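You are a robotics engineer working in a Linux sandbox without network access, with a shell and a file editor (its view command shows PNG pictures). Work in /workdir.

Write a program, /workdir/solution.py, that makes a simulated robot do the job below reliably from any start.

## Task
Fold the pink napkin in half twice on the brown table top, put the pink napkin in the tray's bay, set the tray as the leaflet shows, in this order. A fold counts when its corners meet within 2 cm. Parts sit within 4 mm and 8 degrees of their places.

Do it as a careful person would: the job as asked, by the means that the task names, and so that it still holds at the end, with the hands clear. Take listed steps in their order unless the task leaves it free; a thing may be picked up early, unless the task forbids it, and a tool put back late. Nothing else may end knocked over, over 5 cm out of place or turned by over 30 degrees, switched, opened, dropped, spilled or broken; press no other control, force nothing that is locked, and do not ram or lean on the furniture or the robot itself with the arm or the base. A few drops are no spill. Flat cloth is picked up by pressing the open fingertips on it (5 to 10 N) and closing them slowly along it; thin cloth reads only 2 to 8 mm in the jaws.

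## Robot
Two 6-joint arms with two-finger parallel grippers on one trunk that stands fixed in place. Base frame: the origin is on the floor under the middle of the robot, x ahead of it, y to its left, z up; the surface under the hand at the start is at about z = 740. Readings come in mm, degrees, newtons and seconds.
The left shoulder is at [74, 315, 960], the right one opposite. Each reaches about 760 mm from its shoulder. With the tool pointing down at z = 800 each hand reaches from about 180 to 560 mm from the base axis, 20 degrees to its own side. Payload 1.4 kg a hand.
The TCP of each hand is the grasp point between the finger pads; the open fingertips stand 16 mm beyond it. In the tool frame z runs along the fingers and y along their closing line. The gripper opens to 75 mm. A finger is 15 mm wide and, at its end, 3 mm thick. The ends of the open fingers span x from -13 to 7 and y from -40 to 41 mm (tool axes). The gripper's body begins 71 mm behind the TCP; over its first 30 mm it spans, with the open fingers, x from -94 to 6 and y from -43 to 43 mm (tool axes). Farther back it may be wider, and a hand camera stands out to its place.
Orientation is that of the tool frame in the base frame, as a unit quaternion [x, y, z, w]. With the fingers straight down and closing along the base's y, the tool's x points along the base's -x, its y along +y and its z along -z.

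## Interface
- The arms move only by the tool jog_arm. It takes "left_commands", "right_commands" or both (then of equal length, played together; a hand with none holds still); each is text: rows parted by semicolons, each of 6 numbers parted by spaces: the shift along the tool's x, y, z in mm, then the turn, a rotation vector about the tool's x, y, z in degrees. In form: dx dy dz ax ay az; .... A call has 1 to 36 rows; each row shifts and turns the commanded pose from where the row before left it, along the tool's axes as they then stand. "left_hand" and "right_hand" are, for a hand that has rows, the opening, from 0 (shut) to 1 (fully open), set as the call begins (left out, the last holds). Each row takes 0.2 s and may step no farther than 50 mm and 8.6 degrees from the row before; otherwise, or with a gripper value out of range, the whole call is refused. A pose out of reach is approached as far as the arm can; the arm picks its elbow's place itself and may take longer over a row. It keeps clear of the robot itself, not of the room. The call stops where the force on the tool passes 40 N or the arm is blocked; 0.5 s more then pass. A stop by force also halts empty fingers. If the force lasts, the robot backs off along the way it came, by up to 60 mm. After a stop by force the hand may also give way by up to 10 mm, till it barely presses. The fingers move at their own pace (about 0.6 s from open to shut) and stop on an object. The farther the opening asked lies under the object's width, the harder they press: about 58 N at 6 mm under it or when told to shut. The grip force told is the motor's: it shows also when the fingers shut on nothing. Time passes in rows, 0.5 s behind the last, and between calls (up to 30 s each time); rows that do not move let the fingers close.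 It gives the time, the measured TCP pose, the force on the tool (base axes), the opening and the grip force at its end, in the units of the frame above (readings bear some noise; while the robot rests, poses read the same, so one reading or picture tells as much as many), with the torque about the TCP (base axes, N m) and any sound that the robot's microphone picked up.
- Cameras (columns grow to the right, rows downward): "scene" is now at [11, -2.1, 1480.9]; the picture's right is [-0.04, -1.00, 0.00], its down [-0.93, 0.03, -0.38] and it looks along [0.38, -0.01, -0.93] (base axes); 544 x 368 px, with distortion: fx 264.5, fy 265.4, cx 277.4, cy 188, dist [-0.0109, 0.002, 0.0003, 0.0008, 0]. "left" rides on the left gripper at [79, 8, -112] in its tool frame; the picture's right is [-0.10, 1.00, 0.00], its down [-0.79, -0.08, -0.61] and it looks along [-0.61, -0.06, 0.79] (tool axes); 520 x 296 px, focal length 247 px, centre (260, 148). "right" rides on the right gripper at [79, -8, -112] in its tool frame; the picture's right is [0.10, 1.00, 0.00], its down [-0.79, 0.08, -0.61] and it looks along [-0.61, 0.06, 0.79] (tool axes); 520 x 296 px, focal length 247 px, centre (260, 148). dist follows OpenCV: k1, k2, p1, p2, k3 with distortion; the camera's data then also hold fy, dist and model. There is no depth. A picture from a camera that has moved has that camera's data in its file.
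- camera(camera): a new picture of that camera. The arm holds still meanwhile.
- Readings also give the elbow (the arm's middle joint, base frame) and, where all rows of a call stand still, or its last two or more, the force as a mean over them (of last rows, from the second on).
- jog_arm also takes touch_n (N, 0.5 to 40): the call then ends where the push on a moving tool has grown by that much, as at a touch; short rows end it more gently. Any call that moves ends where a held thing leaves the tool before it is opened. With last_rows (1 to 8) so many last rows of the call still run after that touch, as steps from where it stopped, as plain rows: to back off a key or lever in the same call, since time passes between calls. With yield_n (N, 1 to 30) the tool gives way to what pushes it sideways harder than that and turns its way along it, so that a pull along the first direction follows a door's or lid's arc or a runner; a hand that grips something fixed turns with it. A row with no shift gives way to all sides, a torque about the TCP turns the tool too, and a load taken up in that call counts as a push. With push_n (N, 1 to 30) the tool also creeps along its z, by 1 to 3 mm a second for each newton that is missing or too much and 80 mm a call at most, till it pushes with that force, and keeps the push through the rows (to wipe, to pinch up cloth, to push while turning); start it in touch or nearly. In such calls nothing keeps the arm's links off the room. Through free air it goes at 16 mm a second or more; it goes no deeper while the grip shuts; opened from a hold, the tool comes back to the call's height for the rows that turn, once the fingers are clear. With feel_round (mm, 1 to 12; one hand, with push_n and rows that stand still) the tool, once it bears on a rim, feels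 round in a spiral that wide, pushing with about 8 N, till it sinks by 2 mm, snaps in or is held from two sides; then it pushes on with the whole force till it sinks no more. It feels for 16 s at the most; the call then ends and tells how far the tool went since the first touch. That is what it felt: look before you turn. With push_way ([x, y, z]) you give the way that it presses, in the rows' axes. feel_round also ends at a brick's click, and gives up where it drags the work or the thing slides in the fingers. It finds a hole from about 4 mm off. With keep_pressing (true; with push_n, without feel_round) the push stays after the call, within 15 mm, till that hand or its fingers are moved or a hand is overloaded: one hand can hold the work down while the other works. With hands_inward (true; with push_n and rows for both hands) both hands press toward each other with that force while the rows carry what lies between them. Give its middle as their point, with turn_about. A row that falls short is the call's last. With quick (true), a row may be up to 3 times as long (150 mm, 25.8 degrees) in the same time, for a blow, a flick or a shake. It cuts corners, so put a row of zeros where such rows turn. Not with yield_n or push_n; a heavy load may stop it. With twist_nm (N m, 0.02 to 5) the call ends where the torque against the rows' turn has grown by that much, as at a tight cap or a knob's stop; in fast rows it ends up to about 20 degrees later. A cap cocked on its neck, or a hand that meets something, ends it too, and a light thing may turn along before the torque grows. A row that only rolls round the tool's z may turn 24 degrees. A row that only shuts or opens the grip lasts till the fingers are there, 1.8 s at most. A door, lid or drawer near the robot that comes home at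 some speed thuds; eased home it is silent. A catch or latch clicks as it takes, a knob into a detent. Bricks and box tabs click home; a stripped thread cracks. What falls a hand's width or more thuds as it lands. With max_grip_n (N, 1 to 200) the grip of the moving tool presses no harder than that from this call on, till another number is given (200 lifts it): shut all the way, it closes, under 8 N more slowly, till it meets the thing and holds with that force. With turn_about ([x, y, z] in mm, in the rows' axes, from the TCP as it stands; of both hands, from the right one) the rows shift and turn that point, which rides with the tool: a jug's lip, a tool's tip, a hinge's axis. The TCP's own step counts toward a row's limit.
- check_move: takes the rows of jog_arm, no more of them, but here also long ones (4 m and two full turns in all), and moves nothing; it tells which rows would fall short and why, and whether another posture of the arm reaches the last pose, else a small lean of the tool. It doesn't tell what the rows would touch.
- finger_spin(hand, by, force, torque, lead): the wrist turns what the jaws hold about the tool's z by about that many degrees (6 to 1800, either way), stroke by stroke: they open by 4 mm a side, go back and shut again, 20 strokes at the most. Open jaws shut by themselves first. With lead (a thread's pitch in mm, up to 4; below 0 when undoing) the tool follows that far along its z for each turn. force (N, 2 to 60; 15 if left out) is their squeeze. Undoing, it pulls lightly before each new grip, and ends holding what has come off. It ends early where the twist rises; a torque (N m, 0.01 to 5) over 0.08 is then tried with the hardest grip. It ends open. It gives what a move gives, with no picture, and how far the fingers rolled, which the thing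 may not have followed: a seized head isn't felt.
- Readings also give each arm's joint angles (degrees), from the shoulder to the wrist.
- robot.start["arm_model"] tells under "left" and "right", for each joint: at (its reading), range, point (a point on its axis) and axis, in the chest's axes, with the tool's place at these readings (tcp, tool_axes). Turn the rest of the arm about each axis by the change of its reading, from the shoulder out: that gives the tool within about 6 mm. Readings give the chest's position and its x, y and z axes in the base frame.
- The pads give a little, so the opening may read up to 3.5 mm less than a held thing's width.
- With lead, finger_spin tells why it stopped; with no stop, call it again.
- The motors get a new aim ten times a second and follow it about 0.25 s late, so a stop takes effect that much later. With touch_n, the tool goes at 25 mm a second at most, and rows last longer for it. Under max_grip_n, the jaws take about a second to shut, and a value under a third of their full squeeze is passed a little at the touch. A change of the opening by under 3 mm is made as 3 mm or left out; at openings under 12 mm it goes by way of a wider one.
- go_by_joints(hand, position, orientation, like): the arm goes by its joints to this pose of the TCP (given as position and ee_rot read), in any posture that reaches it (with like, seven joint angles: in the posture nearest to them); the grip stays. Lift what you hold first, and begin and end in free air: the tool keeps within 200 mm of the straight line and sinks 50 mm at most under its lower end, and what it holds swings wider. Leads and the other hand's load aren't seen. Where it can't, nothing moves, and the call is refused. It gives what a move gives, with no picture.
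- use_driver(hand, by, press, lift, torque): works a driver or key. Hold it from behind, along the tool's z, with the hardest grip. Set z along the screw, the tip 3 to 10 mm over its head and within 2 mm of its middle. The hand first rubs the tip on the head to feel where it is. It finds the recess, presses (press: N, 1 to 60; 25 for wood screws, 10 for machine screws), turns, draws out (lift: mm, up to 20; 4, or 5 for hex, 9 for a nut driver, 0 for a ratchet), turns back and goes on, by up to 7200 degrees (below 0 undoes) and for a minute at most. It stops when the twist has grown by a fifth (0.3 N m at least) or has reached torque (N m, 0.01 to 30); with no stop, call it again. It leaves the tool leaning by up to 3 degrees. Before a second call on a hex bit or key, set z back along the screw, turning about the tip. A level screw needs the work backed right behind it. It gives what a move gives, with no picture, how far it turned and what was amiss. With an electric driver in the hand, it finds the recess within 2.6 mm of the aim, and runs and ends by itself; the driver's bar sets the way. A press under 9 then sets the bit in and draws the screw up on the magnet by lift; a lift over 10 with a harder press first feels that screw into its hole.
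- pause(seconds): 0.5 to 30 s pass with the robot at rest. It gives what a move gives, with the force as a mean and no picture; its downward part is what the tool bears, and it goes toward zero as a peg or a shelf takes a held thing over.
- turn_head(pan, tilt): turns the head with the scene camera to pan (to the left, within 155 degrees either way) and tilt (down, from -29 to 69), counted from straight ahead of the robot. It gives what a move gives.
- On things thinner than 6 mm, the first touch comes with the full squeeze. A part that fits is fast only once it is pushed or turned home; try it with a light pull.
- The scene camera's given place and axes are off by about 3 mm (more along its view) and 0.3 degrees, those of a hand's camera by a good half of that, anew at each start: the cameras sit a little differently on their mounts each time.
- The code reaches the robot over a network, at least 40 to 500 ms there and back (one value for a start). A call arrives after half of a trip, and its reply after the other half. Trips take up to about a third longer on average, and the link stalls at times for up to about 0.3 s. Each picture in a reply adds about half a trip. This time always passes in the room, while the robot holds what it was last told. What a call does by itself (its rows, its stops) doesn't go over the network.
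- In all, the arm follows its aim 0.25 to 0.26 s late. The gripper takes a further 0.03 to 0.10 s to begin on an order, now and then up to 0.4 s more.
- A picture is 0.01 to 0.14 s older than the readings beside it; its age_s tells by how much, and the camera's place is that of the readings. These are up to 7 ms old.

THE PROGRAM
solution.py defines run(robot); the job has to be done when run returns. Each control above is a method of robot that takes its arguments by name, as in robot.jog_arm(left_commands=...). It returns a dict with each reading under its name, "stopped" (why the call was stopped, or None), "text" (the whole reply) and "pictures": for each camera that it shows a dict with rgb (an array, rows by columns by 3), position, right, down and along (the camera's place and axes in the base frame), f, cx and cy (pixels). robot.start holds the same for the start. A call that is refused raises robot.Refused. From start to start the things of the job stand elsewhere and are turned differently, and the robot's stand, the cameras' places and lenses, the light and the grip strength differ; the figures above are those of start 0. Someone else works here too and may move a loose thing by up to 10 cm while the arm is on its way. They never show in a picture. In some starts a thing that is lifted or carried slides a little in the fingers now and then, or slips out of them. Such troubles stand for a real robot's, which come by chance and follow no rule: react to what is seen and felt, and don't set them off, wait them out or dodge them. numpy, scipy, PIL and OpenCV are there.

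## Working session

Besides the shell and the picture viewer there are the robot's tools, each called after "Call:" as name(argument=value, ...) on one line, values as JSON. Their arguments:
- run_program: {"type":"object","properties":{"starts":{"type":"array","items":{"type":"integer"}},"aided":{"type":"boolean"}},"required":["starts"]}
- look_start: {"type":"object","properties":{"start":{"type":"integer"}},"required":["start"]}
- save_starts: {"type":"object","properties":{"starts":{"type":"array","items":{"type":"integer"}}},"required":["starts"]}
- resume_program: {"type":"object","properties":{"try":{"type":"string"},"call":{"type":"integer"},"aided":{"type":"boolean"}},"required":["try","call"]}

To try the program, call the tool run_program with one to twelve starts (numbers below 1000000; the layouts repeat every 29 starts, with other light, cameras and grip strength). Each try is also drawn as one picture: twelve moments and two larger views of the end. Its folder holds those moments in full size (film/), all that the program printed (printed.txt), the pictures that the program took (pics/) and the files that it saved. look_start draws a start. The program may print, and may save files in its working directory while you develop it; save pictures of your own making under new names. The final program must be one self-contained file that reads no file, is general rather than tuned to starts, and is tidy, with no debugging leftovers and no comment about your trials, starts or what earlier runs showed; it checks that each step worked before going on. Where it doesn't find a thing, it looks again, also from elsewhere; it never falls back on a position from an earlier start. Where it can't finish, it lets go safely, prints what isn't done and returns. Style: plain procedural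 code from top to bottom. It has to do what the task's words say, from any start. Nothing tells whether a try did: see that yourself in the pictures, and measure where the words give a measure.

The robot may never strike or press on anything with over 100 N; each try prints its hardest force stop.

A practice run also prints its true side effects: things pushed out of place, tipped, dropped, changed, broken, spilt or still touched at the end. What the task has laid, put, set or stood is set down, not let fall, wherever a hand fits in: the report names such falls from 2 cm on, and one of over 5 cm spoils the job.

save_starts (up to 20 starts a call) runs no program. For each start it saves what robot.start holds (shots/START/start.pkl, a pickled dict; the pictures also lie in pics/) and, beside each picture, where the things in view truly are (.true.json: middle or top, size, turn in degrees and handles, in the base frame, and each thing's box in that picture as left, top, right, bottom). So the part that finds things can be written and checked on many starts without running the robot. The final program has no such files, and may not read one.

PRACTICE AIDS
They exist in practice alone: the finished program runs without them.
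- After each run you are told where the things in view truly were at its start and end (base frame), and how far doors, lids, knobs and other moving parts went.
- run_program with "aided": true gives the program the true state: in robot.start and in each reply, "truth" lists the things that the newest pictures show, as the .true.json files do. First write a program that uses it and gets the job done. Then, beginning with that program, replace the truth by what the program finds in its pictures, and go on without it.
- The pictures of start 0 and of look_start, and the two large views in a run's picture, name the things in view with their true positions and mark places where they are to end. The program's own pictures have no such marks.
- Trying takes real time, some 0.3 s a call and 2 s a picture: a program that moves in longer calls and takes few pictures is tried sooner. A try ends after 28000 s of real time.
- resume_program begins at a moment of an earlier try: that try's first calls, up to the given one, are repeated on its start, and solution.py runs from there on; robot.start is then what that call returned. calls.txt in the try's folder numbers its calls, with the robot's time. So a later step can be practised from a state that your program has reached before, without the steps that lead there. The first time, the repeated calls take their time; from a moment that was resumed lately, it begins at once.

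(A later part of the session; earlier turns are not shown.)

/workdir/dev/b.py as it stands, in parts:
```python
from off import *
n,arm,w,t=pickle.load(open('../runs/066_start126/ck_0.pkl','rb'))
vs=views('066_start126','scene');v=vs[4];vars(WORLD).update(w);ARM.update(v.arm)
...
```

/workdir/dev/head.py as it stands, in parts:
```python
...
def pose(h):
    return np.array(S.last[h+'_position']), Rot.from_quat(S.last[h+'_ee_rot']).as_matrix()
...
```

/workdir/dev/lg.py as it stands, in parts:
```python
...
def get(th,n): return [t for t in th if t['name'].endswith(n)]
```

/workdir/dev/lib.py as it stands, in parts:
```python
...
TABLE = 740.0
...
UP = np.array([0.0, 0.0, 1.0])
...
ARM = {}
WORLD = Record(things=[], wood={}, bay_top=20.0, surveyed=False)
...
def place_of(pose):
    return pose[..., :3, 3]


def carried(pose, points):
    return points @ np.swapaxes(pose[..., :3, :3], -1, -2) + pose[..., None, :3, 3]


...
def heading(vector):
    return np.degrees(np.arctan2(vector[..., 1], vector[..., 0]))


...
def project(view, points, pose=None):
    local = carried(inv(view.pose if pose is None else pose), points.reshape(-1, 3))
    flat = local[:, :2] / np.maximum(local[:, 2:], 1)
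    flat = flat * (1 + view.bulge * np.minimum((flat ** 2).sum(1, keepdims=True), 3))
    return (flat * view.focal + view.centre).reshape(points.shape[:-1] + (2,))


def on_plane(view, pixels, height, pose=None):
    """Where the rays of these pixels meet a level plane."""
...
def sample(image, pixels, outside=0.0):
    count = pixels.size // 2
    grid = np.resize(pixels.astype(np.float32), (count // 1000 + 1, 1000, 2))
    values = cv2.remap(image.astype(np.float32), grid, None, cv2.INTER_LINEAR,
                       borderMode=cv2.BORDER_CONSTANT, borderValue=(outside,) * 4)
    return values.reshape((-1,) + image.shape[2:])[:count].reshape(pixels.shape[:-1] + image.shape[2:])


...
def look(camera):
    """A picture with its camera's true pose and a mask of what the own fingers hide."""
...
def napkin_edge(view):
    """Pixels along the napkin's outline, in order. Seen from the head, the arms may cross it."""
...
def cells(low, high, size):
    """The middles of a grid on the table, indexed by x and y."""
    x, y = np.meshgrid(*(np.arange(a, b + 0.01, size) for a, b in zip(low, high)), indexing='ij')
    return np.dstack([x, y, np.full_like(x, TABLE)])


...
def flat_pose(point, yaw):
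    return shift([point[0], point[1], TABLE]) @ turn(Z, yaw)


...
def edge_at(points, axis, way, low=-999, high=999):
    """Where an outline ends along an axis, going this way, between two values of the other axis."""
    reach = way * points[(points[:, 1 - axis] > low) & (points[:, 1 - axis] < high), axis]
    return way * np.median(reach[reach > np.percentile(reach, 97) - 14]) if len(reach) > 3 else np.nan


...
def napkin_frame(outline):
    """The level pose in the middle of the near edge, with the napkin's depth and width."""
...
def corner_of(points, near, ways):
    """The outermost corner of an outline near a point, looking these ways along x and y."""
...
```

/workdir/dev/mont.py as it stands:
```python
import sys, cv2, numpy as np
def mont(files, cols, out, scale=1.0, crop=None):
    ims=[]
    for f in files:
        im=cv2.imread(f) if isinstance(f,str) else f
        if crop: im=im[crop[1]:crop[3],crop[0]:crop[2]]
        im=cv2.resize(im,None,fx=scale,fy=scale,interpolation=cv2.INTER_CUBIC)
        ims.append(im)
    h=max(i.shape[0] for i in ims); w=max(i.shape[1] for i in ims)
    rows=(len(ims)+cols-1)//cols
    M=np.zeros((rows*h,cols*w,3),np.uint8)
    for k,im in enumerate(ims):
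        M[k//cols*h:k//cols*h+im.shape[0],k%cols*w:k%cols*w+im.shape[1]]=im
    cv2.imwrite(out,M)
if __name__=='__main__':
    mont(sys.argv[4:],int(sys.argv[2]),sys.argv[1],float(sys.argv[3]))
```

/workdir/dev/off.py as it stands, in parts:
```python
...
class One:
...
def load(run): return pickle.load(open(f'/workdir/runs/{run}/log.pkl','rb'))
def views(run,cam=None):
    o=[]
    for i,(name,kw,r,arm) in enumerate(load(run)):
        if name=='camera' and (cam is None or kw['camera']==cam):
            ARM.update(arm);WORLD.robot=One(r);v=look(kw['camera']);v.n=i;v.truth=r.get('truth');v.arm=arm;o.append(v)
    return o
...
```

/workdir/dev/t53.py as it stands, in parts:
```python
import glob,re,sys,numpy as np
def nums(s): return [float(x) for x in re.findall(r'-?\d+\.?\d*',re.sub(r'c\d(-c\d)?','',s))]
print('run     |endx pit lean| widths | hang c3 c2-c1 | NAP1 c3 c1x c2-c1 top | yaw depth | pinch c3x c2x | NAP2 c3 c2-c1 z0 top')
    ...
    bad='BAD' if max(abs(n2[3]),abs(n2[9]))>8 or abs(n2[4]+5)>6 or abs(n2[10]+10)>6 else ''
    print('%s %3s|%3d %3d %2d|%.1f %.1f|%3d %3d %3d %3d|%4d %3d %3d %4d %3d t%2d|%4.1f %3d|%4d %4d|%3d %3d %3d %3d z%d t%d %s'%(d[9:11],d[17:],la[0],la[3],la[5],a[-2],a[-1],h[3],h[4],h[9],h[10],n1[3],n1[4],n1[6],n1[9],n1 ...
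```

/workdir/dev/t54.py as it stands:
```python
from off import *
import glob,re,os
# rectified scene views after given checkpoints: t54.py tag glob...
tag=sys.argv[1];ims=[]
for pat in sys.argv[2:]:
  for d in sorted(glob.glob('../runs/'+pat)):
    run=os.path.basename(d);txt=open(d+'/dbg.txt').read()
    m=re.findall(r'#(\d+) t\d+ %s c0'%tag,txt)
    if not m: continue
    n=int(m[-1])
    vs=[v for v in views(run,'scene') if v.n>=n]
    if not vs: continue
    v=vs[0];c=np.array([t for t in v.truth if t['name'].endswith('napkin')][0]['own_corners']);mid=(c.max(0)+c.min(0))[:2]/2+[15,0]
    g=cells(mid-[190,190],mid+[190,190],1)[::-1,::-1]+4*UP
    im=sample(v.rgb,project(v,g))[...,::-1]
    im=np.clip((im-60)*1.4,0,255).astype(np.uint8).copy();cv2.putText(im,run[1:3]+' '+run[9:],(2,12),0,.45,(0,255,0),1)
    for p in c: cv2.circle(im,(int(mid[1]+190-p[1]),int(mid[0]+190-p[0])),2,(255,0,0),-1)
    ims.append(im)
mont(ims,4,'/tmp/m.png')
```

```bash
cd /workdir/runs; for d in 06[6-9]* 070*; do echo -n "$d "; grep -m1 " strip " $d/dbg.txt | sed 's/.*strip//; s/corner.*//' | tr -d '\n'; sed -n '/CHECKPOINT 2/,/CHECKPOINT 3/p' $d/dbg.txt | grep -E "SHORT|MISHAP|STOPPED" | sed 's/.*(row/(row/; s/^#[0-9]* t[0-9]* //' | cut -c1-60 | sort | uniq -c | tr -s ' \n' ' '; echo; done; cat ../dev/t41.py
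```

```text
066_start116  [367.  -28.4  -2.4] size 151.9 322.9 c [160 327 154   8 149  -1 157 319] 1 STOPPED stopped in row 2 (left hand): the force on the tool 1 STOPPED stopped in row 6 (left hand): the force on the tool 
066_start117  [ 372.3 -133.9    0.6] size 150.8 318.9 c [153 323 150   6 120   0 122 316] 5 MISHAP the napkin has been moved 
066_start119  [371.1 -70.4  -1.8] size 149.4 321.4 c [159 316 155  -2 152  -8 158 308]
066_start121  [ 397.3 -202.7    2.8] size 152.8 319.3 c [157 325 156   5 152  -1 143 296]
066_start123 
066_start126 
066_start130  [ 374.4 -243.     2.8] size 154.1 321.9 c [146 333 152  13 153   0 155 321] 2 (row 12: the arm would meet the robot's body; short by 11.0 2 (row 1: the arm would meet the robot's body; short by 22.0 m 
066_start131  [ 360.  -122.9   -4. ] size 155.0 319.5 c [148 316 158   2 155  -5 158 315]
066_start135  [ 372.5 -244.2    0.9] size 155.9 321.7 c [150 323 151   5 149  -2 152 318] 2 (row 11: the arm would meet the robot's body; short by 8.0 m 2 (row 1: the arm would meet the robot's body; short by 18.0 m 
066_start138  [375.6 -47.1   2.3] size 153.4 324.8 c [149 326 150  10 144  -4 150 318] 1 STOPPED stopped in row 7 (left hand): the force on the tool 
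066_start142  [ 369.1 -185.3   -0.2] size 151.4 318.2 c [154 318 154   3 154  -4 124 308]
066_start144 
067_start116  [367.1 -28.2  -2.5] size 151.7 322.2 c [159 327 154   8 149  -1 157 319]
068_start145  [372.  -34.4   0.2] size 152.4 322.3 c [152 329 155  12 152   1 151 324] 1 (row 4: the arm would meet the other arm; short by 4.0 mm an 
068_start146  [ 364.  -110.8   -1.1] size 142.5 321.8 c [123 328 137  10 147  -2 131 320]
068_start148  [362.5 -73.3  -3.4] size 155.9 313.4 c [165 302 130  -6 165   6 149 325] 1 (row 1: the arm would meet the other arm; short by 16.0 mm a 1 STOPPED stopped in row 8 (left hand): the force on the tool 
068_start150  [ 373.3 -197.9    3.2] size 158.5 314.4 c [ 52 312  15   0 151   0 146 318] 1 (row 1: the arm would meet the other arm; short by 4.0 mm an 1 (row 1: the arm would meet the other arm; short by 9.0 mm an 
068_start152  [365.7 -20.8  -2.9] size 151.8 321.8 c [152 323 156   6 155  -4 157 319]
068_start155  [ 371.5 -239.4    0.9] size 151.0 321.9 c [162 320 158   2 155  -6 160 315] 1 (row 1: the arm would meet the other arm; short by 20.0 mm a 1 (row 1: the arm would meet the other arm; short by 8.0 mm an 3 MISHAP the fingers have missed the napkin 
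068_start159  [ 359.9 -226.1   -3.5] size 157.2 324.9 c [156 326 158   7 159  -2 159 321] 1 (row 1: the arm would meet the other arm; short by 21.0 mm a 1 (row 1: the arm would meet the other arm; short by 6.0 mm an 
068_start160 
068_start164  [ 378.9 -251.7    1.8] size 148.5 318.7 c [156 324 153   6 150   0 154 320] 2 (row 12: the arm would meet the robot's body; short by 10.0 1 (row 1: the arm would meet the other arm; short by 17.0 mm a 1 (row 1: the arm would meet the other arm; short by 7.0 mm an 1 (row 1: the arm would meet the other arm; short by 8.0 mm an 1 (row 1: the arm would meet the robot's body; short by 26.0 m 
068_start167  [369.9 -35.2   1.3] size 151.3 324.1 c [164 320 159   3 155  -5 162 316] 1 STOPPED stopped in row 8 (left hand): the force on the tool 
068_start171  [ 369.7 -189.1   -0.1] size 157.4 319.5 c [156 320 156   4 154  -6 158 315] 1 (row 1: the arm would meet the other arm; short by 23.0 mm a 1 (row 1: the arm would meet the other arm; short by 9.0 mm an 
068_start173  [ 379.3 -104.5    4.4] size 153.4 318.5 c [151 331 154  15 154   5 152 328]
069_start0  [379.4 -33.8   2.1] 
069_start12  [ 368.3 -202.7    0.2] 
069_start146  [ 354.6 -139.1    0.1] 
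069_start148  [361.8 -78.7  -4.3] 
069_start150  [ 379.3 -202.     4. ] 
069_start155  [ 373.3 -229.2    1.2] 
069_start160  [ 354.5 -109.7   -2.4]  1 (row 3: the arm would meet the robot's body; short by 7.0 mm 1 STOPPED stopped in row 7 (left hand): the force on the tool 
069_start164  [ 378.4 -246.3    1.6] 
069_start18  [ 370.5 -135.8   -1.1] 
069_start2  [ 369.3 -178.2   -0. ] 
069_start20  [379.8 -98.7   3.6] 
069_start4  [ 365.1 -144.5   -0.9] 
070_start180  [ 379.1 -102.2    4.2] 
070_start181  [371.  -47.5   0. ] 
070_start182  [ 372. -141.    1.] 
070_start183  [ 372.4 -243.2    0. ]  3 MISHAP the fingers have missed the napkin 5 MISHAP the left hand finds no way 
070_start185  [368.6 -85.8  -1. ] 
070_start187  [ 368.8 -162.7   -0.2] 
070_start188  [ 366.  -227.9   -2.7] 
070_start190  [ 364.7 -124.    -1.9] 
070_start191  [ 366.4 -235.8   -1.8] 
070_start195  [ 424.7 -165.9    5.8]  2 (row 3: the arm is stretched; short by 6.0 mm and 0.0 degree 2 (row 8: the arm would meet the other arm; short by 5.0 mm an 
070_start196  [378.9 -68.1   3.4] 
070_start197 
from off import *
import glob,re,os
def corners(log,n):
    for i in range(n,0,-1):
        for t in log[i][2].get('truth') or []:
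            if 'napkin' in t['name']: return np.array(t['own_corners'])
def I(v): return '%4d%4d'%tuple(np.round(v[:2]))
print('run       | hold c1-tip, c2-tip (z) | left hold  | tip-c0 | c0 slid | final c1-tip c2-tip | c1-c0 | c2-c0| c3-c0 | max')
for d in sorted(glob.glob('../runs/070_*')):
    run=os.path.basename(d);txt=open(d+'/dbg.txt').read()
    g=lambda tag:[int(x) for x in re.findall(r'#(\d+) t\d+ '+tag+' ',txt)]
    if not (g('corner') and g('landed') and g('NAP3')): continue
    log=[e for e in load(run) if e[3] is not None]
    a,b,c=g('corner')[-1],g('landed')[-1],g('NAP3')[-1]
    yaw=float(re.findall(r'strip \[\s*\S+\s+\S+\s+(\S+?)\s*\]',txt)[-1]);R=turn(Z,-yaw)[:3,:3]
    ARM.update(log[a][3]);take_readings(log[a][2]);ta=fingertips('right');la=fingertips('left');ca=corners(log,a)
    ARM.update(log[b][3]);take_readings(log[b][2]);tb=fingertips('right');lb=fingertips('left');cb=corners(log,b);cc=corners(log,c)
    cp=corners(log,a+1)
    # which of c1,c2 belong to the held end
    m=norm(cc[:,None]-cc[None],axis=-1).max()
    print(run[:3],'%4s'%run[9:],'|',I(R@(ca[1]-ta)),I(R@(ca[2]-ta)),'%3d'%(ca[1][2]-740),'|',I(R@(la-ta)),I(R@(lb-tb)),'|',I(R@(tb-cb[0])),'%3d'%(tb[2]-740),'|',I(R@(cb[0]-cp[0])),'|',I(R@(cc[1]-tb)),I(R@(cc[2]-tb)),'|',I(R@(cc[1]-cc[0])),I(R@(cc[2]-cc[0])),I(R@(cc[3]-cc[0])),'%3d'%m)
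```

```bash
cd /workdir/dev; cat > t59.py <<'E'
from off import *
import glob,re,os
def nums(s): return [float(x) for x in re.findall(r'-?\d+\.?\d*',re.sub(r'c\d(-c\d)?','',s))]
out=[]
for pat in sys.argv[1:]:
  for d in sorted(glob.glob('../runs/'+pat)):
    run=os.path.basename(d);txt=open(d+'/dbg.txt').read()
    m=re.findall(r'#(\d+) t\d+ NAP1 (.*)',txt);m2=re.findall(r'#(\d+) t\d+ NAP2 (.*)',txt)
    if not m or not m2: continue
    n=int(m[-1][0]);n2=nums(m2[-1][1])
    vs=[v for v in views(run,'scene') if v.n>=n]
    v=vs[0];ARM.update(v.arm);WORLD.table=pickle.load(open(d+'/ck_0.pkl','rb'))[2]['table']
    o=on_plane(v,napkin_edge(v),TABLE+2);out.append((run,o,n2,nums(m[-1][1])))
pickle.dump(out,open('flips.pkl','wb'))
E
python3 t59.py '06[6-9]*' '070*'; cat > t60.py <<'E'
from off import *
for run,o,n2,n1 in pickle.load(open('flips.pkl','rb')):
    if len(n2)<13: continue
    near,depth,width=napkin_frame(o);l=carried(inv(near),o);f=[]
    for side in (1,-1):
        band=sorted(side*(width/2-np.array([14,50])))
        a,b=edge_at(l,X,-1,*band),edge_at(l,X,1,*band)
        yn,yf=edge_at(l,Y,side,a+10,a+50),edge_at(l,Y,side,b-45,b-10)
        c=np.array([b,yf,0]);notch=(l[:,:2]-c[:2])@[1,side]
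        f+=[b-a,yf-yn,notch.max()]
    bad='BAD' if max(abs(n2[3]),abs(n2[9]))>8 or abs(n2[4]+5)>6 or abs(n2[10]+10)>6 else ''
    print(run[1:3],'%3s'%run[9:],'%4.1f %3d %3d | L %3.0f %3.0f %3.0f | R %3.0f %3.0f %3.0f'%(heading(near[:3,0]),depth,width,*f),'t%d'%n1[12],'|%3d %3d %3d %3d'%(n2[3],n2[4],n2[9],n2[10]),bad)
E
python3 t60.py
```

```text
66 116 -2.8 262 315 | L 258  -4  -1 | R 267   1  -5 t17 | -3  -8  -6 -10 
66 117 -5.0 268 314 | L 270   2  -2 | R 274   1  -0 t16 |-31  -7 -30  -6 BAD
66 119 -2.4 268 315 | L 267   1  -4 | R 276   4  -3 t15 | -1  -8  -3  -6 
66 121  2.7 268 318 | L 272   6  -4 | R 271   5   2 t16 |-13 -30  -3  -7 BAD
66 130  2.9 263 317 | L 264   4  -8 | R 256   1  -3 t16 |  9 -11   2 -14 BAD
66 131 -3.6 262 318 | L 258  -5  -4 | R 267  -1   0 t18 | 10  -1  -3  -7 BAD
66 135 -0.0 269 317 | L 274   5  -3 | R 274   4   2 t16 |  2  -5  -2  -8 
66 138  2.5 271 318 | L 272   8  -2 | R 273   9  -4 t17 |  1  -8  -6 -15 
66 142  0.0 269 315 | L 271   1  -5 | R 270   2   2 t16 |-30 -10   0  -8 BAD
68 145  0.1 269 315 | L 271   4  -2 | R 273   4  -4 t18 | -1  -5  -2 -11 
68 146 -10.5 265 309 | L   0 nan nan | R 267   5  -3 t25 |  7  -8   9 -13 BAD
68 148 -5.4 258 312 | L 250  -1  -4 | R 264   4   0 t17 |-15  24  36  10 BAD
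68 150  3.2 271 320 | L 276   1  -5 | R 277   1   1 t15 | 94  11 136   7 BAD
68 152 -2.2 268 315 | L 256  -3  -7 | R 270  -0  -0 t17 |  5  -5  -1 -11 
68 155  1.2 269 317 | L 271   1  -3 | R 268   3   2 t16 | -2  -5  -3  -9 
68 159 -2.2 267 318 | L 268   0  -4 | R 275   4   1 t19 |  3  -5   0 -10 
68 164  0.8 269 317 | L 273   3  -8 | R 271   3   2 t17 | -2  -5  -3  -7 
68 167  0.1 270 318 | L 271   5  -1 | R 265   6  -5 t16 | -2  -4  -4  -9 
68 171 -0.1 268 314 | L 270   3  -3 | R 274   1  -2 t15 |  2  -5  -2 -11 
68 173  4.7 269 314 | L 272   0  -5 | R 269   2  -4 t17 |  1  -3   1 -10 
69   0  1.8 267 314 | L 270   2  -3 | R 263   1  -4 t17 | -1  -5  -3 -10 
69  12  1.1 271 316 | L 273   1  -4 | R 275   2   1 t16 |  7  -3  -1 -11 
69 146 -1.5 261 315 | L   0 nan nan | R 266   2  -5 t17 | -3  -6  -4  -9 
69 148 -4.1 261 312 | L 255  -1  -3 | R 268   3   0 t16 | -1  -5  -2 -10 
69 150  2.7 270 321 | L 274   3  -2 | R 276   3  -2 t16 | -2  -4  -1  -8 
69 155  0.4 268 316 | L 271  -1  -6 | R 272   1   2 t16 | -3  -3  -4  -9 
69 160  0.0 269 317 | L 259  -3  -8 | R 274  -4  -2 t28 |125  -9 194  -2 BAD
69 164  1.6 269 318 | L 273   1  -4 | R 272   2  -1 t17 | -1  -5  -3  -9 
69  18  0.0 263 316 | L 270   2  -5 | R 264   1  -3 t19 |  2  -8  -3 -13 
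69   2 -0.1 269 317 | L 274   1  -6 | R 273   3   1 t16 |  1  -5  -2 -10 
69  20  3.7 270 317 | L 278  -0  -9 | R 272   1  -2 t17 | -1  -4  -1  -9 
69   4 -1.6 270 317 | L 275   0  -2 | R 276   1  -2 t16 |  1  -3  -2 -10 
70 180  3.3 271 318 | L 277   3  -2 | R 272   4  -1 t17 |  0  -4  -1  -9 
70 181  0.7 271 316 | L 275   3  -6 | R 275   2  -3 t16 |  0  -5  -1 -12 
70 182  0.8 268 318 | L 272   2  -5 | R 273   4   0 t16 |  2  -4  -2 -11 
70 183  1.0 270 315 | L 272   0  -4 | R 273   1  -3 t16 |  0  -3  -1  -8 
70 185 -0.0 271 318 | L 273   4  -4 | R 277   4  -5 t16 | -1  -6  -2 -10 
70 187 -2.4 267 318 | L 266   4  -2 | R 274   6  -2 t16 | -3  -5  -4  -8 
70 188  0.0 267 318 | L 259  -1 -16 | R 274   2   2 t25 |-33  11  -1   7 BAD
70 190 -1.2 270 319 | L 268   4  -2 | R 280   5  -9 t16 |  2  -5  -1 -10 
70 191 -0.9 271 318 | L 270   4  -4 | R 272   5   2 t17 |  3  -5  -2 -12 
70 195  6.4 269 316 | L 275  -1  -2 | R 269  -1  -1 t17 |  1  -4  -1 -10 
70 196  5.2 270 313 | L 275  -1  -2 | R 263  -0  -6 t15 |  1 -10 -13 -17 BAD
```

```bash
cd /workdir/runs; for d in 066_start117 066_start121 066_start142 070_start188 070_start196 069_start12 070_start191; do echo "== $d"; sed -n '/CHECKPOINT 1/,/NAP2/p' $d/dbg.txt | grep -v -E "CHECK|still" | cut -c1-150; done; cd ../dev; python3 t54.py NAP2 '066*117' '066*121' '066*142' '070*188' '070*196' '069*12' '070*191' '070*183'
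```

```text
== 066_start117
#125 t279 NAP1 c0 [502 158 741] c3 [-216   19    1] c1 [ -30 -318    1] c2-c1 [-220   16   -1] top 16.0 [15.8, 16.4]
#131 t292 MISHAP an edge of the napkin is not to be seen
#134 t292 MISHAP an edge of the napkin is not to be seen
#135 t292 survey lost
#143 t316 7 bo 56/52 8 | sl 56/43 5 | va 77/39 3 | bl 71/0 6 | fl 83/72 4 | fl 54/60 4 | ro_ 46/54 3
#145 t316 MISHAP an edge of the napkin is not to be seen
#148 t316 MISHAP an edge of the napkin is not to be seen
#149 t316 survey lost
#157 t369 7 bo 56/52 8 | sl 53/38 5 | va 77/38 3 | bl 71/0 6 | fl 83/71 4 | fl 52/71 3 | ro_ 45/59 2
#159 t369 line [433.2  -4.4  -5.6] 321.3 depth 267.6
#159 t369 lay [382.6  24.7  -0. ] [0 0] 30 180.4
#171 t430 pinched c0 [482 160 742] c3 [-174   14    0] c1 [ -25 -318    0] c2-c1 [-183   11   -1] top 32.0 [2.2, 2.3]
#172 t436 hang c0 [564 199 763] c3 [-15  -6  -1] c1 [   2 -319  -11] c2-c1 [-17  -8  -4] top 172.0 [2.2, 2.3]
#173 t443 laid c0 [524 191 741] c3 [-32  -7   0] c1 [  -1 -316    0] c2-c1 [-30  -7   0] top 20.0 [2.2, 2.3]
#175 t448 NAP2 c0 [523 191 741] c3 [-31  -7   0] c1 [   0 -317    0] c2-c1 [-30  -6   0] top 15.0 [16.0, 16.4]
== 066_start121
#120 t297 NAP1 c0 [481 105 741] c3 [-216  -14    0] c1 [  14 -319    1] c2-c1 [-217  -18   -1] top 16.0 [16.3, 16.3]
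#126 t311 line [433.4 -64.9   2.5] 321.0 depth 268.1
#126 t311 lay [399.  -42.4   2.5] [0 0] 30 220.0
#142 t352 pinched c0 [463 104 741] c3 [-176  -13    0] c1 [  22 -319    1] c2-c1 [-183  -17   -1] top 23.0 [2.2, 2.2]
#143 t358 hang c0 [625 137 763] c3 [-9 -6 -3] c1 [  19 -317   -9] c2-c1 [-13 -10  -2] top 173.0 [2.2, 2.2]
#144 t366 laid c0 [538 130 741] c3 [-12 -30   0] c1 [  15 -320    2] c2-c1 [-3 -7  0] top 17.0 [2.2, 2.2]
#146 t371 NAP2 c0 [539 130 741] c3 [-13 -30   0] c1 [  14 -320    2] c2-c1 [-3 -7  0] top 13.0 [16.3, 16.3]
== 066_start142
#95 t233 NAP1 c0 [496 110 742] c3 [-215    0   -1] c1 [  -5 -319    0] c2-c1 [-215   -5   -1] top 16.0 [16.0, 16.0]
#101 t248 line [440.5 -54.5  -0.6] 317.7 depth 269.1
#101 t248 lay [380.2 -29.9  -0.6] [0 0] 30 220.0
#114 t284 pinched c0 [477 112 743] c3 [-175   -3   -2] c1 [   4 -319   -1] c2-c1 [-181   -8   -1] top 28.0 [2.2, 2.2]
#115 t290 hang c0 [621 134 757] c3 [-17  -6  -2] c1 [   3 -319   -1] c2-c1 [-35  -8  -5] top 168.0 [2.2, 2.2]
#116 t297 laid c0 [525 132 749] c3 [-30  -9  -8] c1 [  -1 -314   -7] c2-c1 [ 0 -8  0] top 20.0 [2.2, 2.2]
#118 t302 NAP2 c0 [525 133 750] c3 [-30 -10  -9] c1 [  -1 -315   -8] c2-c1 [ 0 -8  0] top 20.0 [16.2, 16.2]
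== 070_start188
#99 t221 NAP1 c0 [564  65 741] c3 [-208    3    0] c1 [   2 -319    1] c2-c1 [-218   -1   -1] top 25.0 [16.5, 16.2]
#105 t236 line [515.  -98.9  -0.7] 321.1 depth 268.0
#105 t236 CROWDED 30
#107 t236 line [515.  -99.   -0.7] 321.3 depth 268.0
#107 t236 CROWDED 55
#108 t236 plan left flute h55 p35 w69 515,152 to 519,427 room 31
#112 t253 confirm 0.80 [0.3 0.  1.6]
#116 t261 gripped 44.3 of 45.0
#122 t274   load 0.57 1 [0.3 4.9 1.9] tilt [-0.  -1.7]
#129 t282   lags [2.4 2.  1.2 1.4 3.8 6. ]
#134 t289 left flute 0.69 0,2,0 true 4,-9,0 t0
#137 t293 plan left rose h59 p83 w29 378,162 to 353,434 room 15
#139 t302 confirm 0.69 [ 2.  -3.3 -0. ]
#146 t311   lags [-0.6 -1.3 -0.6  1.3  3.6]
#148 t315 gripped 4.6 of 5.4
#151 t329   load 0.78 1 [ 0.9  3.3 -1.3] tilt [59.1 29.6]
#157 t336   lags [-0.2  1.3  1.   3.3  5.6]
#162 t342 left rose 0.67 -1,-1,0 true 7,-9,0 t83
#166 t347 line [515.  -99.   -0.7] 321.3 depth 268.0
#166 t347 lay [380.3 -73.4  -0.7] [0 0] 30 220.0
#177 t378 pinched c0 [545  63 744] c3 [-155   11   -3] c1 [   9 -317   -2] c2-c1 [-187    5   -1] top 41.0 [2.2, 2.2]
#178 t383 hang c0 [613  79 759] c3 [-5  6 30] c1 [   1 -318   18] c2-c1 [-35   6  -5] top 188.0 [2.4, 2.2]
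#179 t391 laid c0 [540  81 741] c3 [-33  11   0] c1 [ -24 -319    2] c2-c1 [-1  7 -2] top 22.0 [2.2, 2.2]
#181 t395 NAP2 c0 [540  81 741] c3 [-33  11   0] c1 [ -24 -319    2] c2-c1 [-1  7 -2] top 16.0 [16.2, 16.2]
#770 t1459 NAP10 c0 [ 545 -457  749] x [  0   9   8 -27] y [ 0 18 -1 23] z [0 0 1 0] MAX 42.4 top 49.0 [54.8, 54.3]
== 070_start196
#145 t309 NAP1 c0 [565 265 741] c3 [-222  -20    0] c1 [  -2 -317    1] c2-c1 [-202  -24   -1] top 15.0 [16.3, 15.8]
#151 t324 line [511.5  89.4   4.3] 318.5 depth 270.9
#151 t324 lay [379.2  95.5   4.3] [ 0 10] 30 220.0
#166 t359 pinched c0 [544 264 741] c3 [-183  -34    0] c1 [  13 -318    1] c2-c1 [-144  -35   -1] top 25.0 [2.3, 2.3]
#167 t365 hang c0 [595 280 776] c3 [ -8 -16  -8] c1 [  37 -314    8] c2-c1 [-27 -23   8] top 195.0 [2.3, 2.3]
#168 t372 laid c0 [514 271 742] c3 [  1 -10  -1] c1 [  19 -317   -1] c2-c1 [-13 -16   3] top 27.0 [2.3, 2.3]
#170 t377 NAP2 c0 [514 271 741] c3 [  1 -10   0] c1 [  19 -316    0] c2-c1 [-13 -17   3] top 15.0 [16.3, 16.3]
#723 t1383 NAP10 c0 [ 515 -110  750] x [ 0 -9 21 -5] y [  0 -18 -26   6] z [ 0  1 -1 -1] MAX 41.2 top 40.0 [54.7, 55.0]
== 069_start12
#69 t171 NAP1 c0 [550 100 741] c3 [-215   -3    0] c1 [   4 -319    1] c2-c1 [-217   -7   -1] top 16.0 [15.6, 16.3]
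#75 t188 line [496.1 -67.2   1. ] 319.3 depth 271.0
#75 t188 lay [379.6 -45.2   1. ] [0 0] 30 220.0
#92 t228 pinched c0 [531 100 743] c3 [-177   -3   -2] c1 [   9 -320   -1] c2-c1 [-185   -7   -1] top 26.0 [1.8, 2.3]
#93 t233 hang c0 [611 128 784] c3 [-26  -6  -7] c1 [  13 -316   -8] c2-c1 [-39 -11  -5] top 191.0 [1.8, 2.3]
#94 t240 laid c0 [513 123 745] c3 [ 7 -3 -4] c1 [  11 -315   -3] c2-c1 [ -1 -11   0] top 22.0 [1.8, 2.3]
#96 t245 NAP2 c0 [513 123 745] c3 [ 7 -3 -4] c1 [  11 -315   -3] c2-c1 [ -1 -11   0] top 15.0 [15.9, 16.1]
== 070_start191
#144 t402 NAP1 c0 [486  63 741] c3 [-214    1    0] c1 [  -8 -317    1] c2-c1 [-214   -5   -1] top 17.0 [15.7, 16.0]
#150 t418 line [ 438.  -103.3   -1.3] 321.4 depth 271.1
#150 t418 lay [380.5 -78.1  -1.3] [-6  0] 30 220.0
#166 t458 pinched c0 [473  63 741] c3 [-178    1    0] c1 [  -4 -318    1] c2-c1 [-186   -4   -1] top 26.0 [1.6, 1.9]
#167 t463 hang c0 [608  83 778] c3 [-19  -6  -7] c1 [  -7 -317   -1] c2-c1 [-32 -10  -5] top 188.0 [1.6, 1.9]
#168 t471 laid c0 [519  86 743] c3 [ 3 -5 -2] c1 [  -6 -315   -1] c2-c1 [ -1 -12   0] top 20.0 [1.6, 1.9]
#170 t476 NAP2 c0 [520  86 744] c3 [ 3 -5 -3] c1 [  -7 -315   -2] c2-c1 [ -2 -12   0] top 15.0 [15.7, 16.0]
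#712 t1524 NAP10 c0 [ 454 -364  749] x [ 0 -2  4  1] y [ 0 -4  2 -2] z [0 1 0 0] MAX 8.5 top 39.0 [54.7, 53.8]
```

View /tmp/m.png

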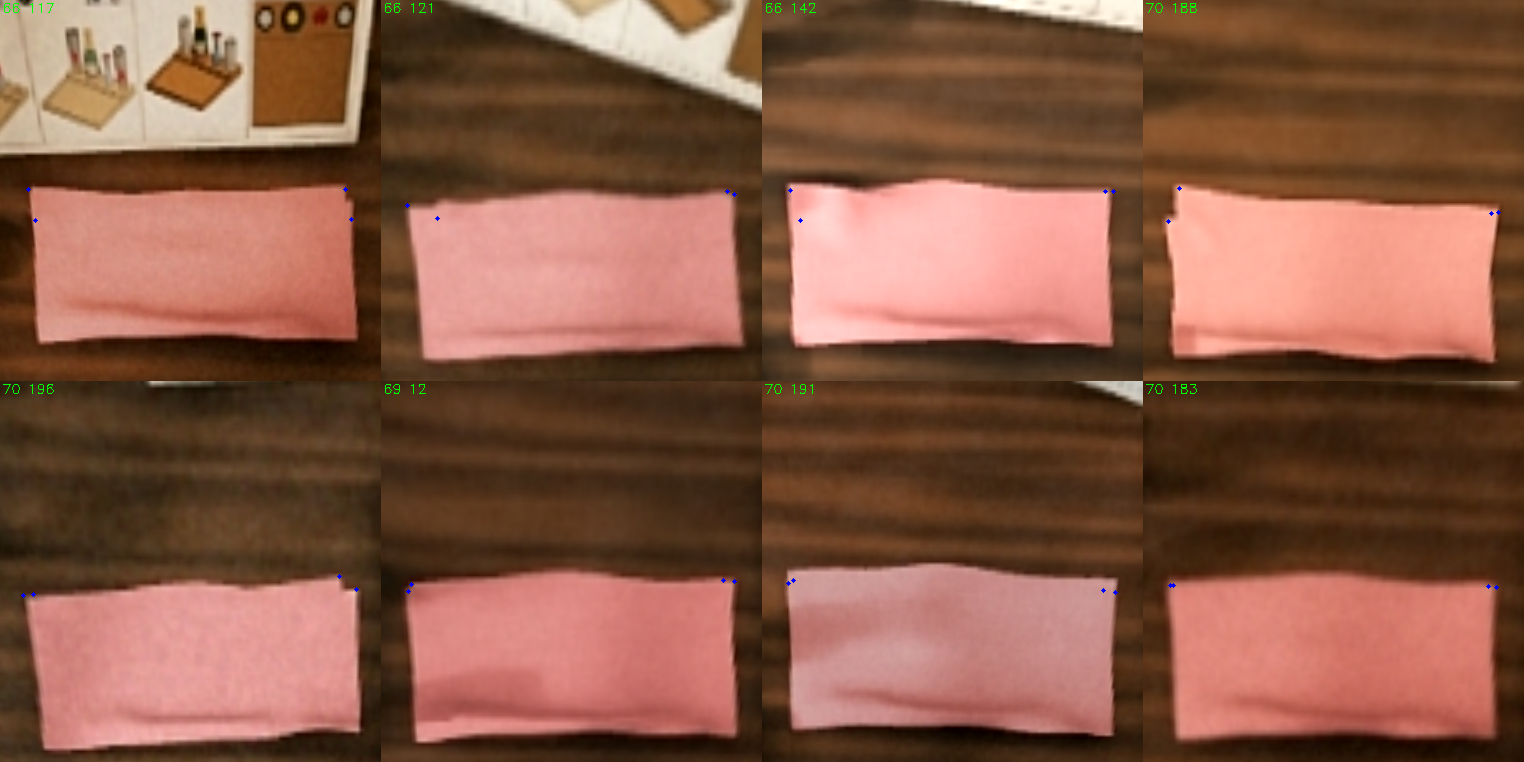

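```bash
cd /workdir/dev; cat > t61.py <<'E'
from off import *
import glob,re,os
for pat in sys.argv[1:]:
  for d in sorted(glob.glob('../runs/'+pat)):
    run=os.path.basename(d);txt=open(d+'/dbg.txt').read()
    m=re.findall(r'#(\d+) t\d+ end (.*) guess \[(.*?)\]',txt);ms=re.findall(r'#(\d+) t\d+ strip \[(.*?)\]',txt)
    if not m: continue
    n=int(m[-1][0]);x,y,yaw=map(float,ms[-1][1].split());strip=flat_pose([x,y],yaw);guess=np.r_[np.array(m[-1][2].split(),float),0]
    log=[e for e in load(run) if e[3] is not None];WORLD.table=pickle.load(open(d+'/ck_0.pkl','rb'))[2]['table']
    def vw(i):
        ARM.update(log[i][3]);WORLD.robot=One(log[i][2]);return look(log[i][1]['camera']),np.array([t for t in log[i][2]['truth'] if t['name'].endswith('napkin')][0]['own_corners'])
    if log[n][1].get('camera')!='right': continue
    v,c=vw(n);c=carried(inv(strip),c);P=carried(inv(strip),on_plane(v,napkin_edge(v),TABLE+2))
    s,c_0=vw(int(ms[-1][0]));O=carried(inv(strip),on_plane(s,napkin_edge(s),TABLE+2));c_0=carried(inv(strip),c_0)
    L0=edge_at(O,Y,1,40,140)
    A0=np.array([edge_at(O,X,-1,L0-50,L0-12),edge_at(O,Y,1,8,40)]);B0=np.array([edge_at(O,X,1,L0-50,L0-12),edge_at(O,Y,1,110,145)])
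    near=P[P[:,0]<70];yl=edge_at(near,Y,1,10,40);A=np.array([edge_at(near,X,-1,yl-45,yl-12),yl]);x2=edge_at(near,X,-1,yl-100,yl-65)
    sk0=(edge_at(O,X,-1,L0-100,L0-65)-A0[0])/54;sk=(x2-A[0])/54
    T=corner_of(P,guess,(1,1));T=np.full(3,np.nan) if T is None else T
    cm=(c[0]+c[3])[:2]/2;pred=A+B0-A0
    print(run[1:3],'%3s'%run[9:],'A',A,'B0-A0',B0-A0,'skew %4.1f %4.1f'%(np.degrees(sk0),np.degrees(sk)),'| vs c0: direct',(T-c[0])[:2],'pred',pred-c[0,:2],'const',A+[152,0]-c[0,:2],'guess',(guess-c[0])[:2],'B0',B0-c_0[0,:2])
E
python3 t61.py '069*' '070*'
```

```text
69   0 A [nan nan] B0-A0 [153.5   3. ] skew  1.7  nan | vs c0: direct [-0.2  2.9] pred [nan nan] const [nan nan] guess [3.9 9.2] B0 [-4.4 -0.2]
69  12 A [nan nan] B0-A0 [158.    6.9] skew  6.4  nan | vs c0: direct [9.8 6.7] pred [nan nan] const [nan nan] guess [15.4 17.2] B0 [10.6  1.5]
69 146 A [ nan 217.] B0-A0 [154.7   6.1] skew  0.0  nan | vs c0: direct [-0.2  0.7] pred [ nan -4.8] const [  nan -10.9] guess [4.7 5.2] B0 [-0.4  0.2]
69 148 A [nan nan] B0-A0 [158.2   4.4] skew  4.0  nan | vs c0: direct [-1.5  0.7] pred [nan nan] const [nan nan] guess [-0.4  8.8] B0 [-0.7 -4.9]
69 150 A [nan nan] B0-A0 [156.1   6.3] skew  0.1  nan | vs c0: direct [11.9  5.8] pred [nan nan] const [nan nan] guess [7.7 7.5] B0 [7.  4.2]
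69 155 A [nan nan] B0-A0 [153.6   3.3] skew -1.2  nan | vs c0: direct [0.1 9.6] pred [nan nan] const [nan nan] guess [ 4.7 12.4] B0 [-5.6  1.8]
69 160 A [nan nan] B0-A0 [171.5  -1.7] skew  2.0  nan | vs c0: direct [180.    4.9] pred [nan nan] const [nan nan] guess [222.1  -1.5] B0 [180.   -6.1]
69 164 A [nan nan] B0-A0 [154.2   5.1] skew -1.5  nan | vs c0: direct [5.7 2.9] pred [nan nan] const [nan nan] guess [-2.   5.9] B0 [ 1.5 -2.9]
69  18 A [nan nan] B0-A0 [161.  11.] skew  7.6  nan | vs c0: direct [5.3 2.1] pred [nan nan] const [nan nan] guess [-3.1  5.4] B0 [7.5 0.3]
69   2 A [nan nan] B0-A0 [157.3   5.7] skew  3.3  nan | vs c0: direct [6.  5.4] pred [nan nan] const [nan nan] guess [6.5 9.9] B0 [ 3.6 -0.4]
69  20 A [nan nan] B0-A0 [157.    3.5] skew  1.9  nan | vs c0: direct [ 2.6 -3.7] pred [nan nan] const [nan nan] guess [8.1 4.8] B0 [ 2.8 -5.1]
69   4 A [nan nan] B0-A0 [159.5   4.6] skew  4.4  nan | vs c0: direct [ 0.7 -4.7] pred [nan nan] const [nan nan] guess [4.2 6.3] B0 [ 1.6 -5.3]
70 180 A [nan nan] B0-A0 [157.4   3.4] skew  2.5  nan | vs c0: direct [2.3 4.3] pred [nan nan] const [nan nan] guess [9.4 8.9] B0 [2.7 3.4]
70 181 A [nan nan] B0-A0 [161.4   8.3] skew  6.8  nan | vs c0: direct [ 28.6 -10.8] pred [nan nan] const [nan nan] guess [8.8 5. ] B0 [ 6.9 -3.3]
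70 182 A [nan nan] B0-A0 [160.8   6.2] skew  5.6  nan | vs c0: direct [-0.6  4.2] pred [nan nan] const [nan nan] guess [-1.6 13.5] B0 [2.4 4.7]
70 185 A [nan nan] B0-A0 [158.1   5.6] skew  5.4  nan | vs c0: direct [ 9.7 -5.5] pred [nan nan] const [nan nan] guess [12.9  3. ] B0 [11.1 -5.6]
70 187 A [nan nan] B0-A0 [155.7   4.8] skew -4.3  nan | vs c0: direct [ 3.8 11. ] pred [nan nan] const [nan nan] guess [7.2 7.6] B0 [0.4 5.6]
70 188 A [nan nan] B0-A0 [164.5   8.9] skew  7.0  nan | vs c0: direct [7.  6.1] pred [nan nan] const [nan nan] guess [ 5.9 10.3] B0 [ 1.1 10.1]
70 190 A [nan nan] B0-A0 [160.    7.9] skew  5.8  nan | vs c0: direct [6.1 4. ] pred [nan nan] const [nan nan] guess [11.9 -1.2] B0 [11.7  2.2]
70 191 A [nan nan] B0-A0 [162.9   5.4] skew  4.9  nan | vs c0: direct [19.2  7.9] pred [nan nan] const [nan nan] guess [24.4  6.7] B0 [19.   0.2]
70 195 A [nan nan] B0-A0 [158.6   5.6] skew  4.5  nan | vs c0: direct [9.6 4.4] pred [nan nan] const [nan nan] guess [  8.6 -38.5] B0 [ 4.1 -2.3]
70 196 A [nan nan] B0-A0 [154.5   6.3] skew  1.4  nan | vs c0: direct [ 10.4 -11.9] pred [nan nan] const [nan nan] guess [ 24.1 -10.6] B0 [-0.5 -2.8]
```

```bash
cd /workdir/dev; cat > t62.py <<'E'
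from off import *
import glob,re,os
ims=[]
for pat in sys.argv[1:]:
  for d in sorted(glob.glob('../runs/'+pat)):
    run=os.path.basename(d);txt=open(d+'/dbg.txt').read()
    m=re.findall(r'#(\d+) t\d+ end (.*) guess \[(.*?)\]',txt);ms=re.findall(r'#(\d+) t\d+ strip \[(.*?)\]',txt)
    if not m: continue
    n=int(m[-1][0]);x,y,yaw=map(float,ms[-1][1].split());strip=flat_pose([x,y],yaw);guess=np.r_[np.array(m[-1][2].split(),float),0]
    log=[e for e in load(run) if e[3] is not None];WORLD.table=pickle.load(open(d+'/ck_0.pkl','rb'))[2]['table']
    ARM.update(log[n][3]);WORLD.robot=One(log[n][2]);v=look('right');c=np.array([t for t in log[n][2]['truth'] if t['name'].endswith('napkin')][0]['own_corners'])
    g=carried(strip,cells((-80,-30),(260,330),1)[::-1,::-1].reshape(-1,3)*[1,1,0]+2*UP).reshape(cells((-80,-30),(260,330),1).shape)
    im=sample(v.rgb,project(v,g))[...,::-1].astype(np.uint8).copy()
    for p,col in [(q,(255,0,0)) for q in carried(inv(strip),c)]+[(carried(inv(strip),place_of(v.pose)[None])[0],(0,255,255)),(guess,(0,255,0))]: cv2.circle(im,(int(330-p[1]),int(260-p[0])),3,col,-1)
    cv2.putText(im,run[1:3]+' '+run[9:]+' z%d'%(v.pose[2,3]-740),(2,12),0,.45,(0,255,0),1);ims.append(im)
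mont(ims,4,'/tmp/m.png')
E
python3 t62.py '070*'
```

```text
(no output)
```

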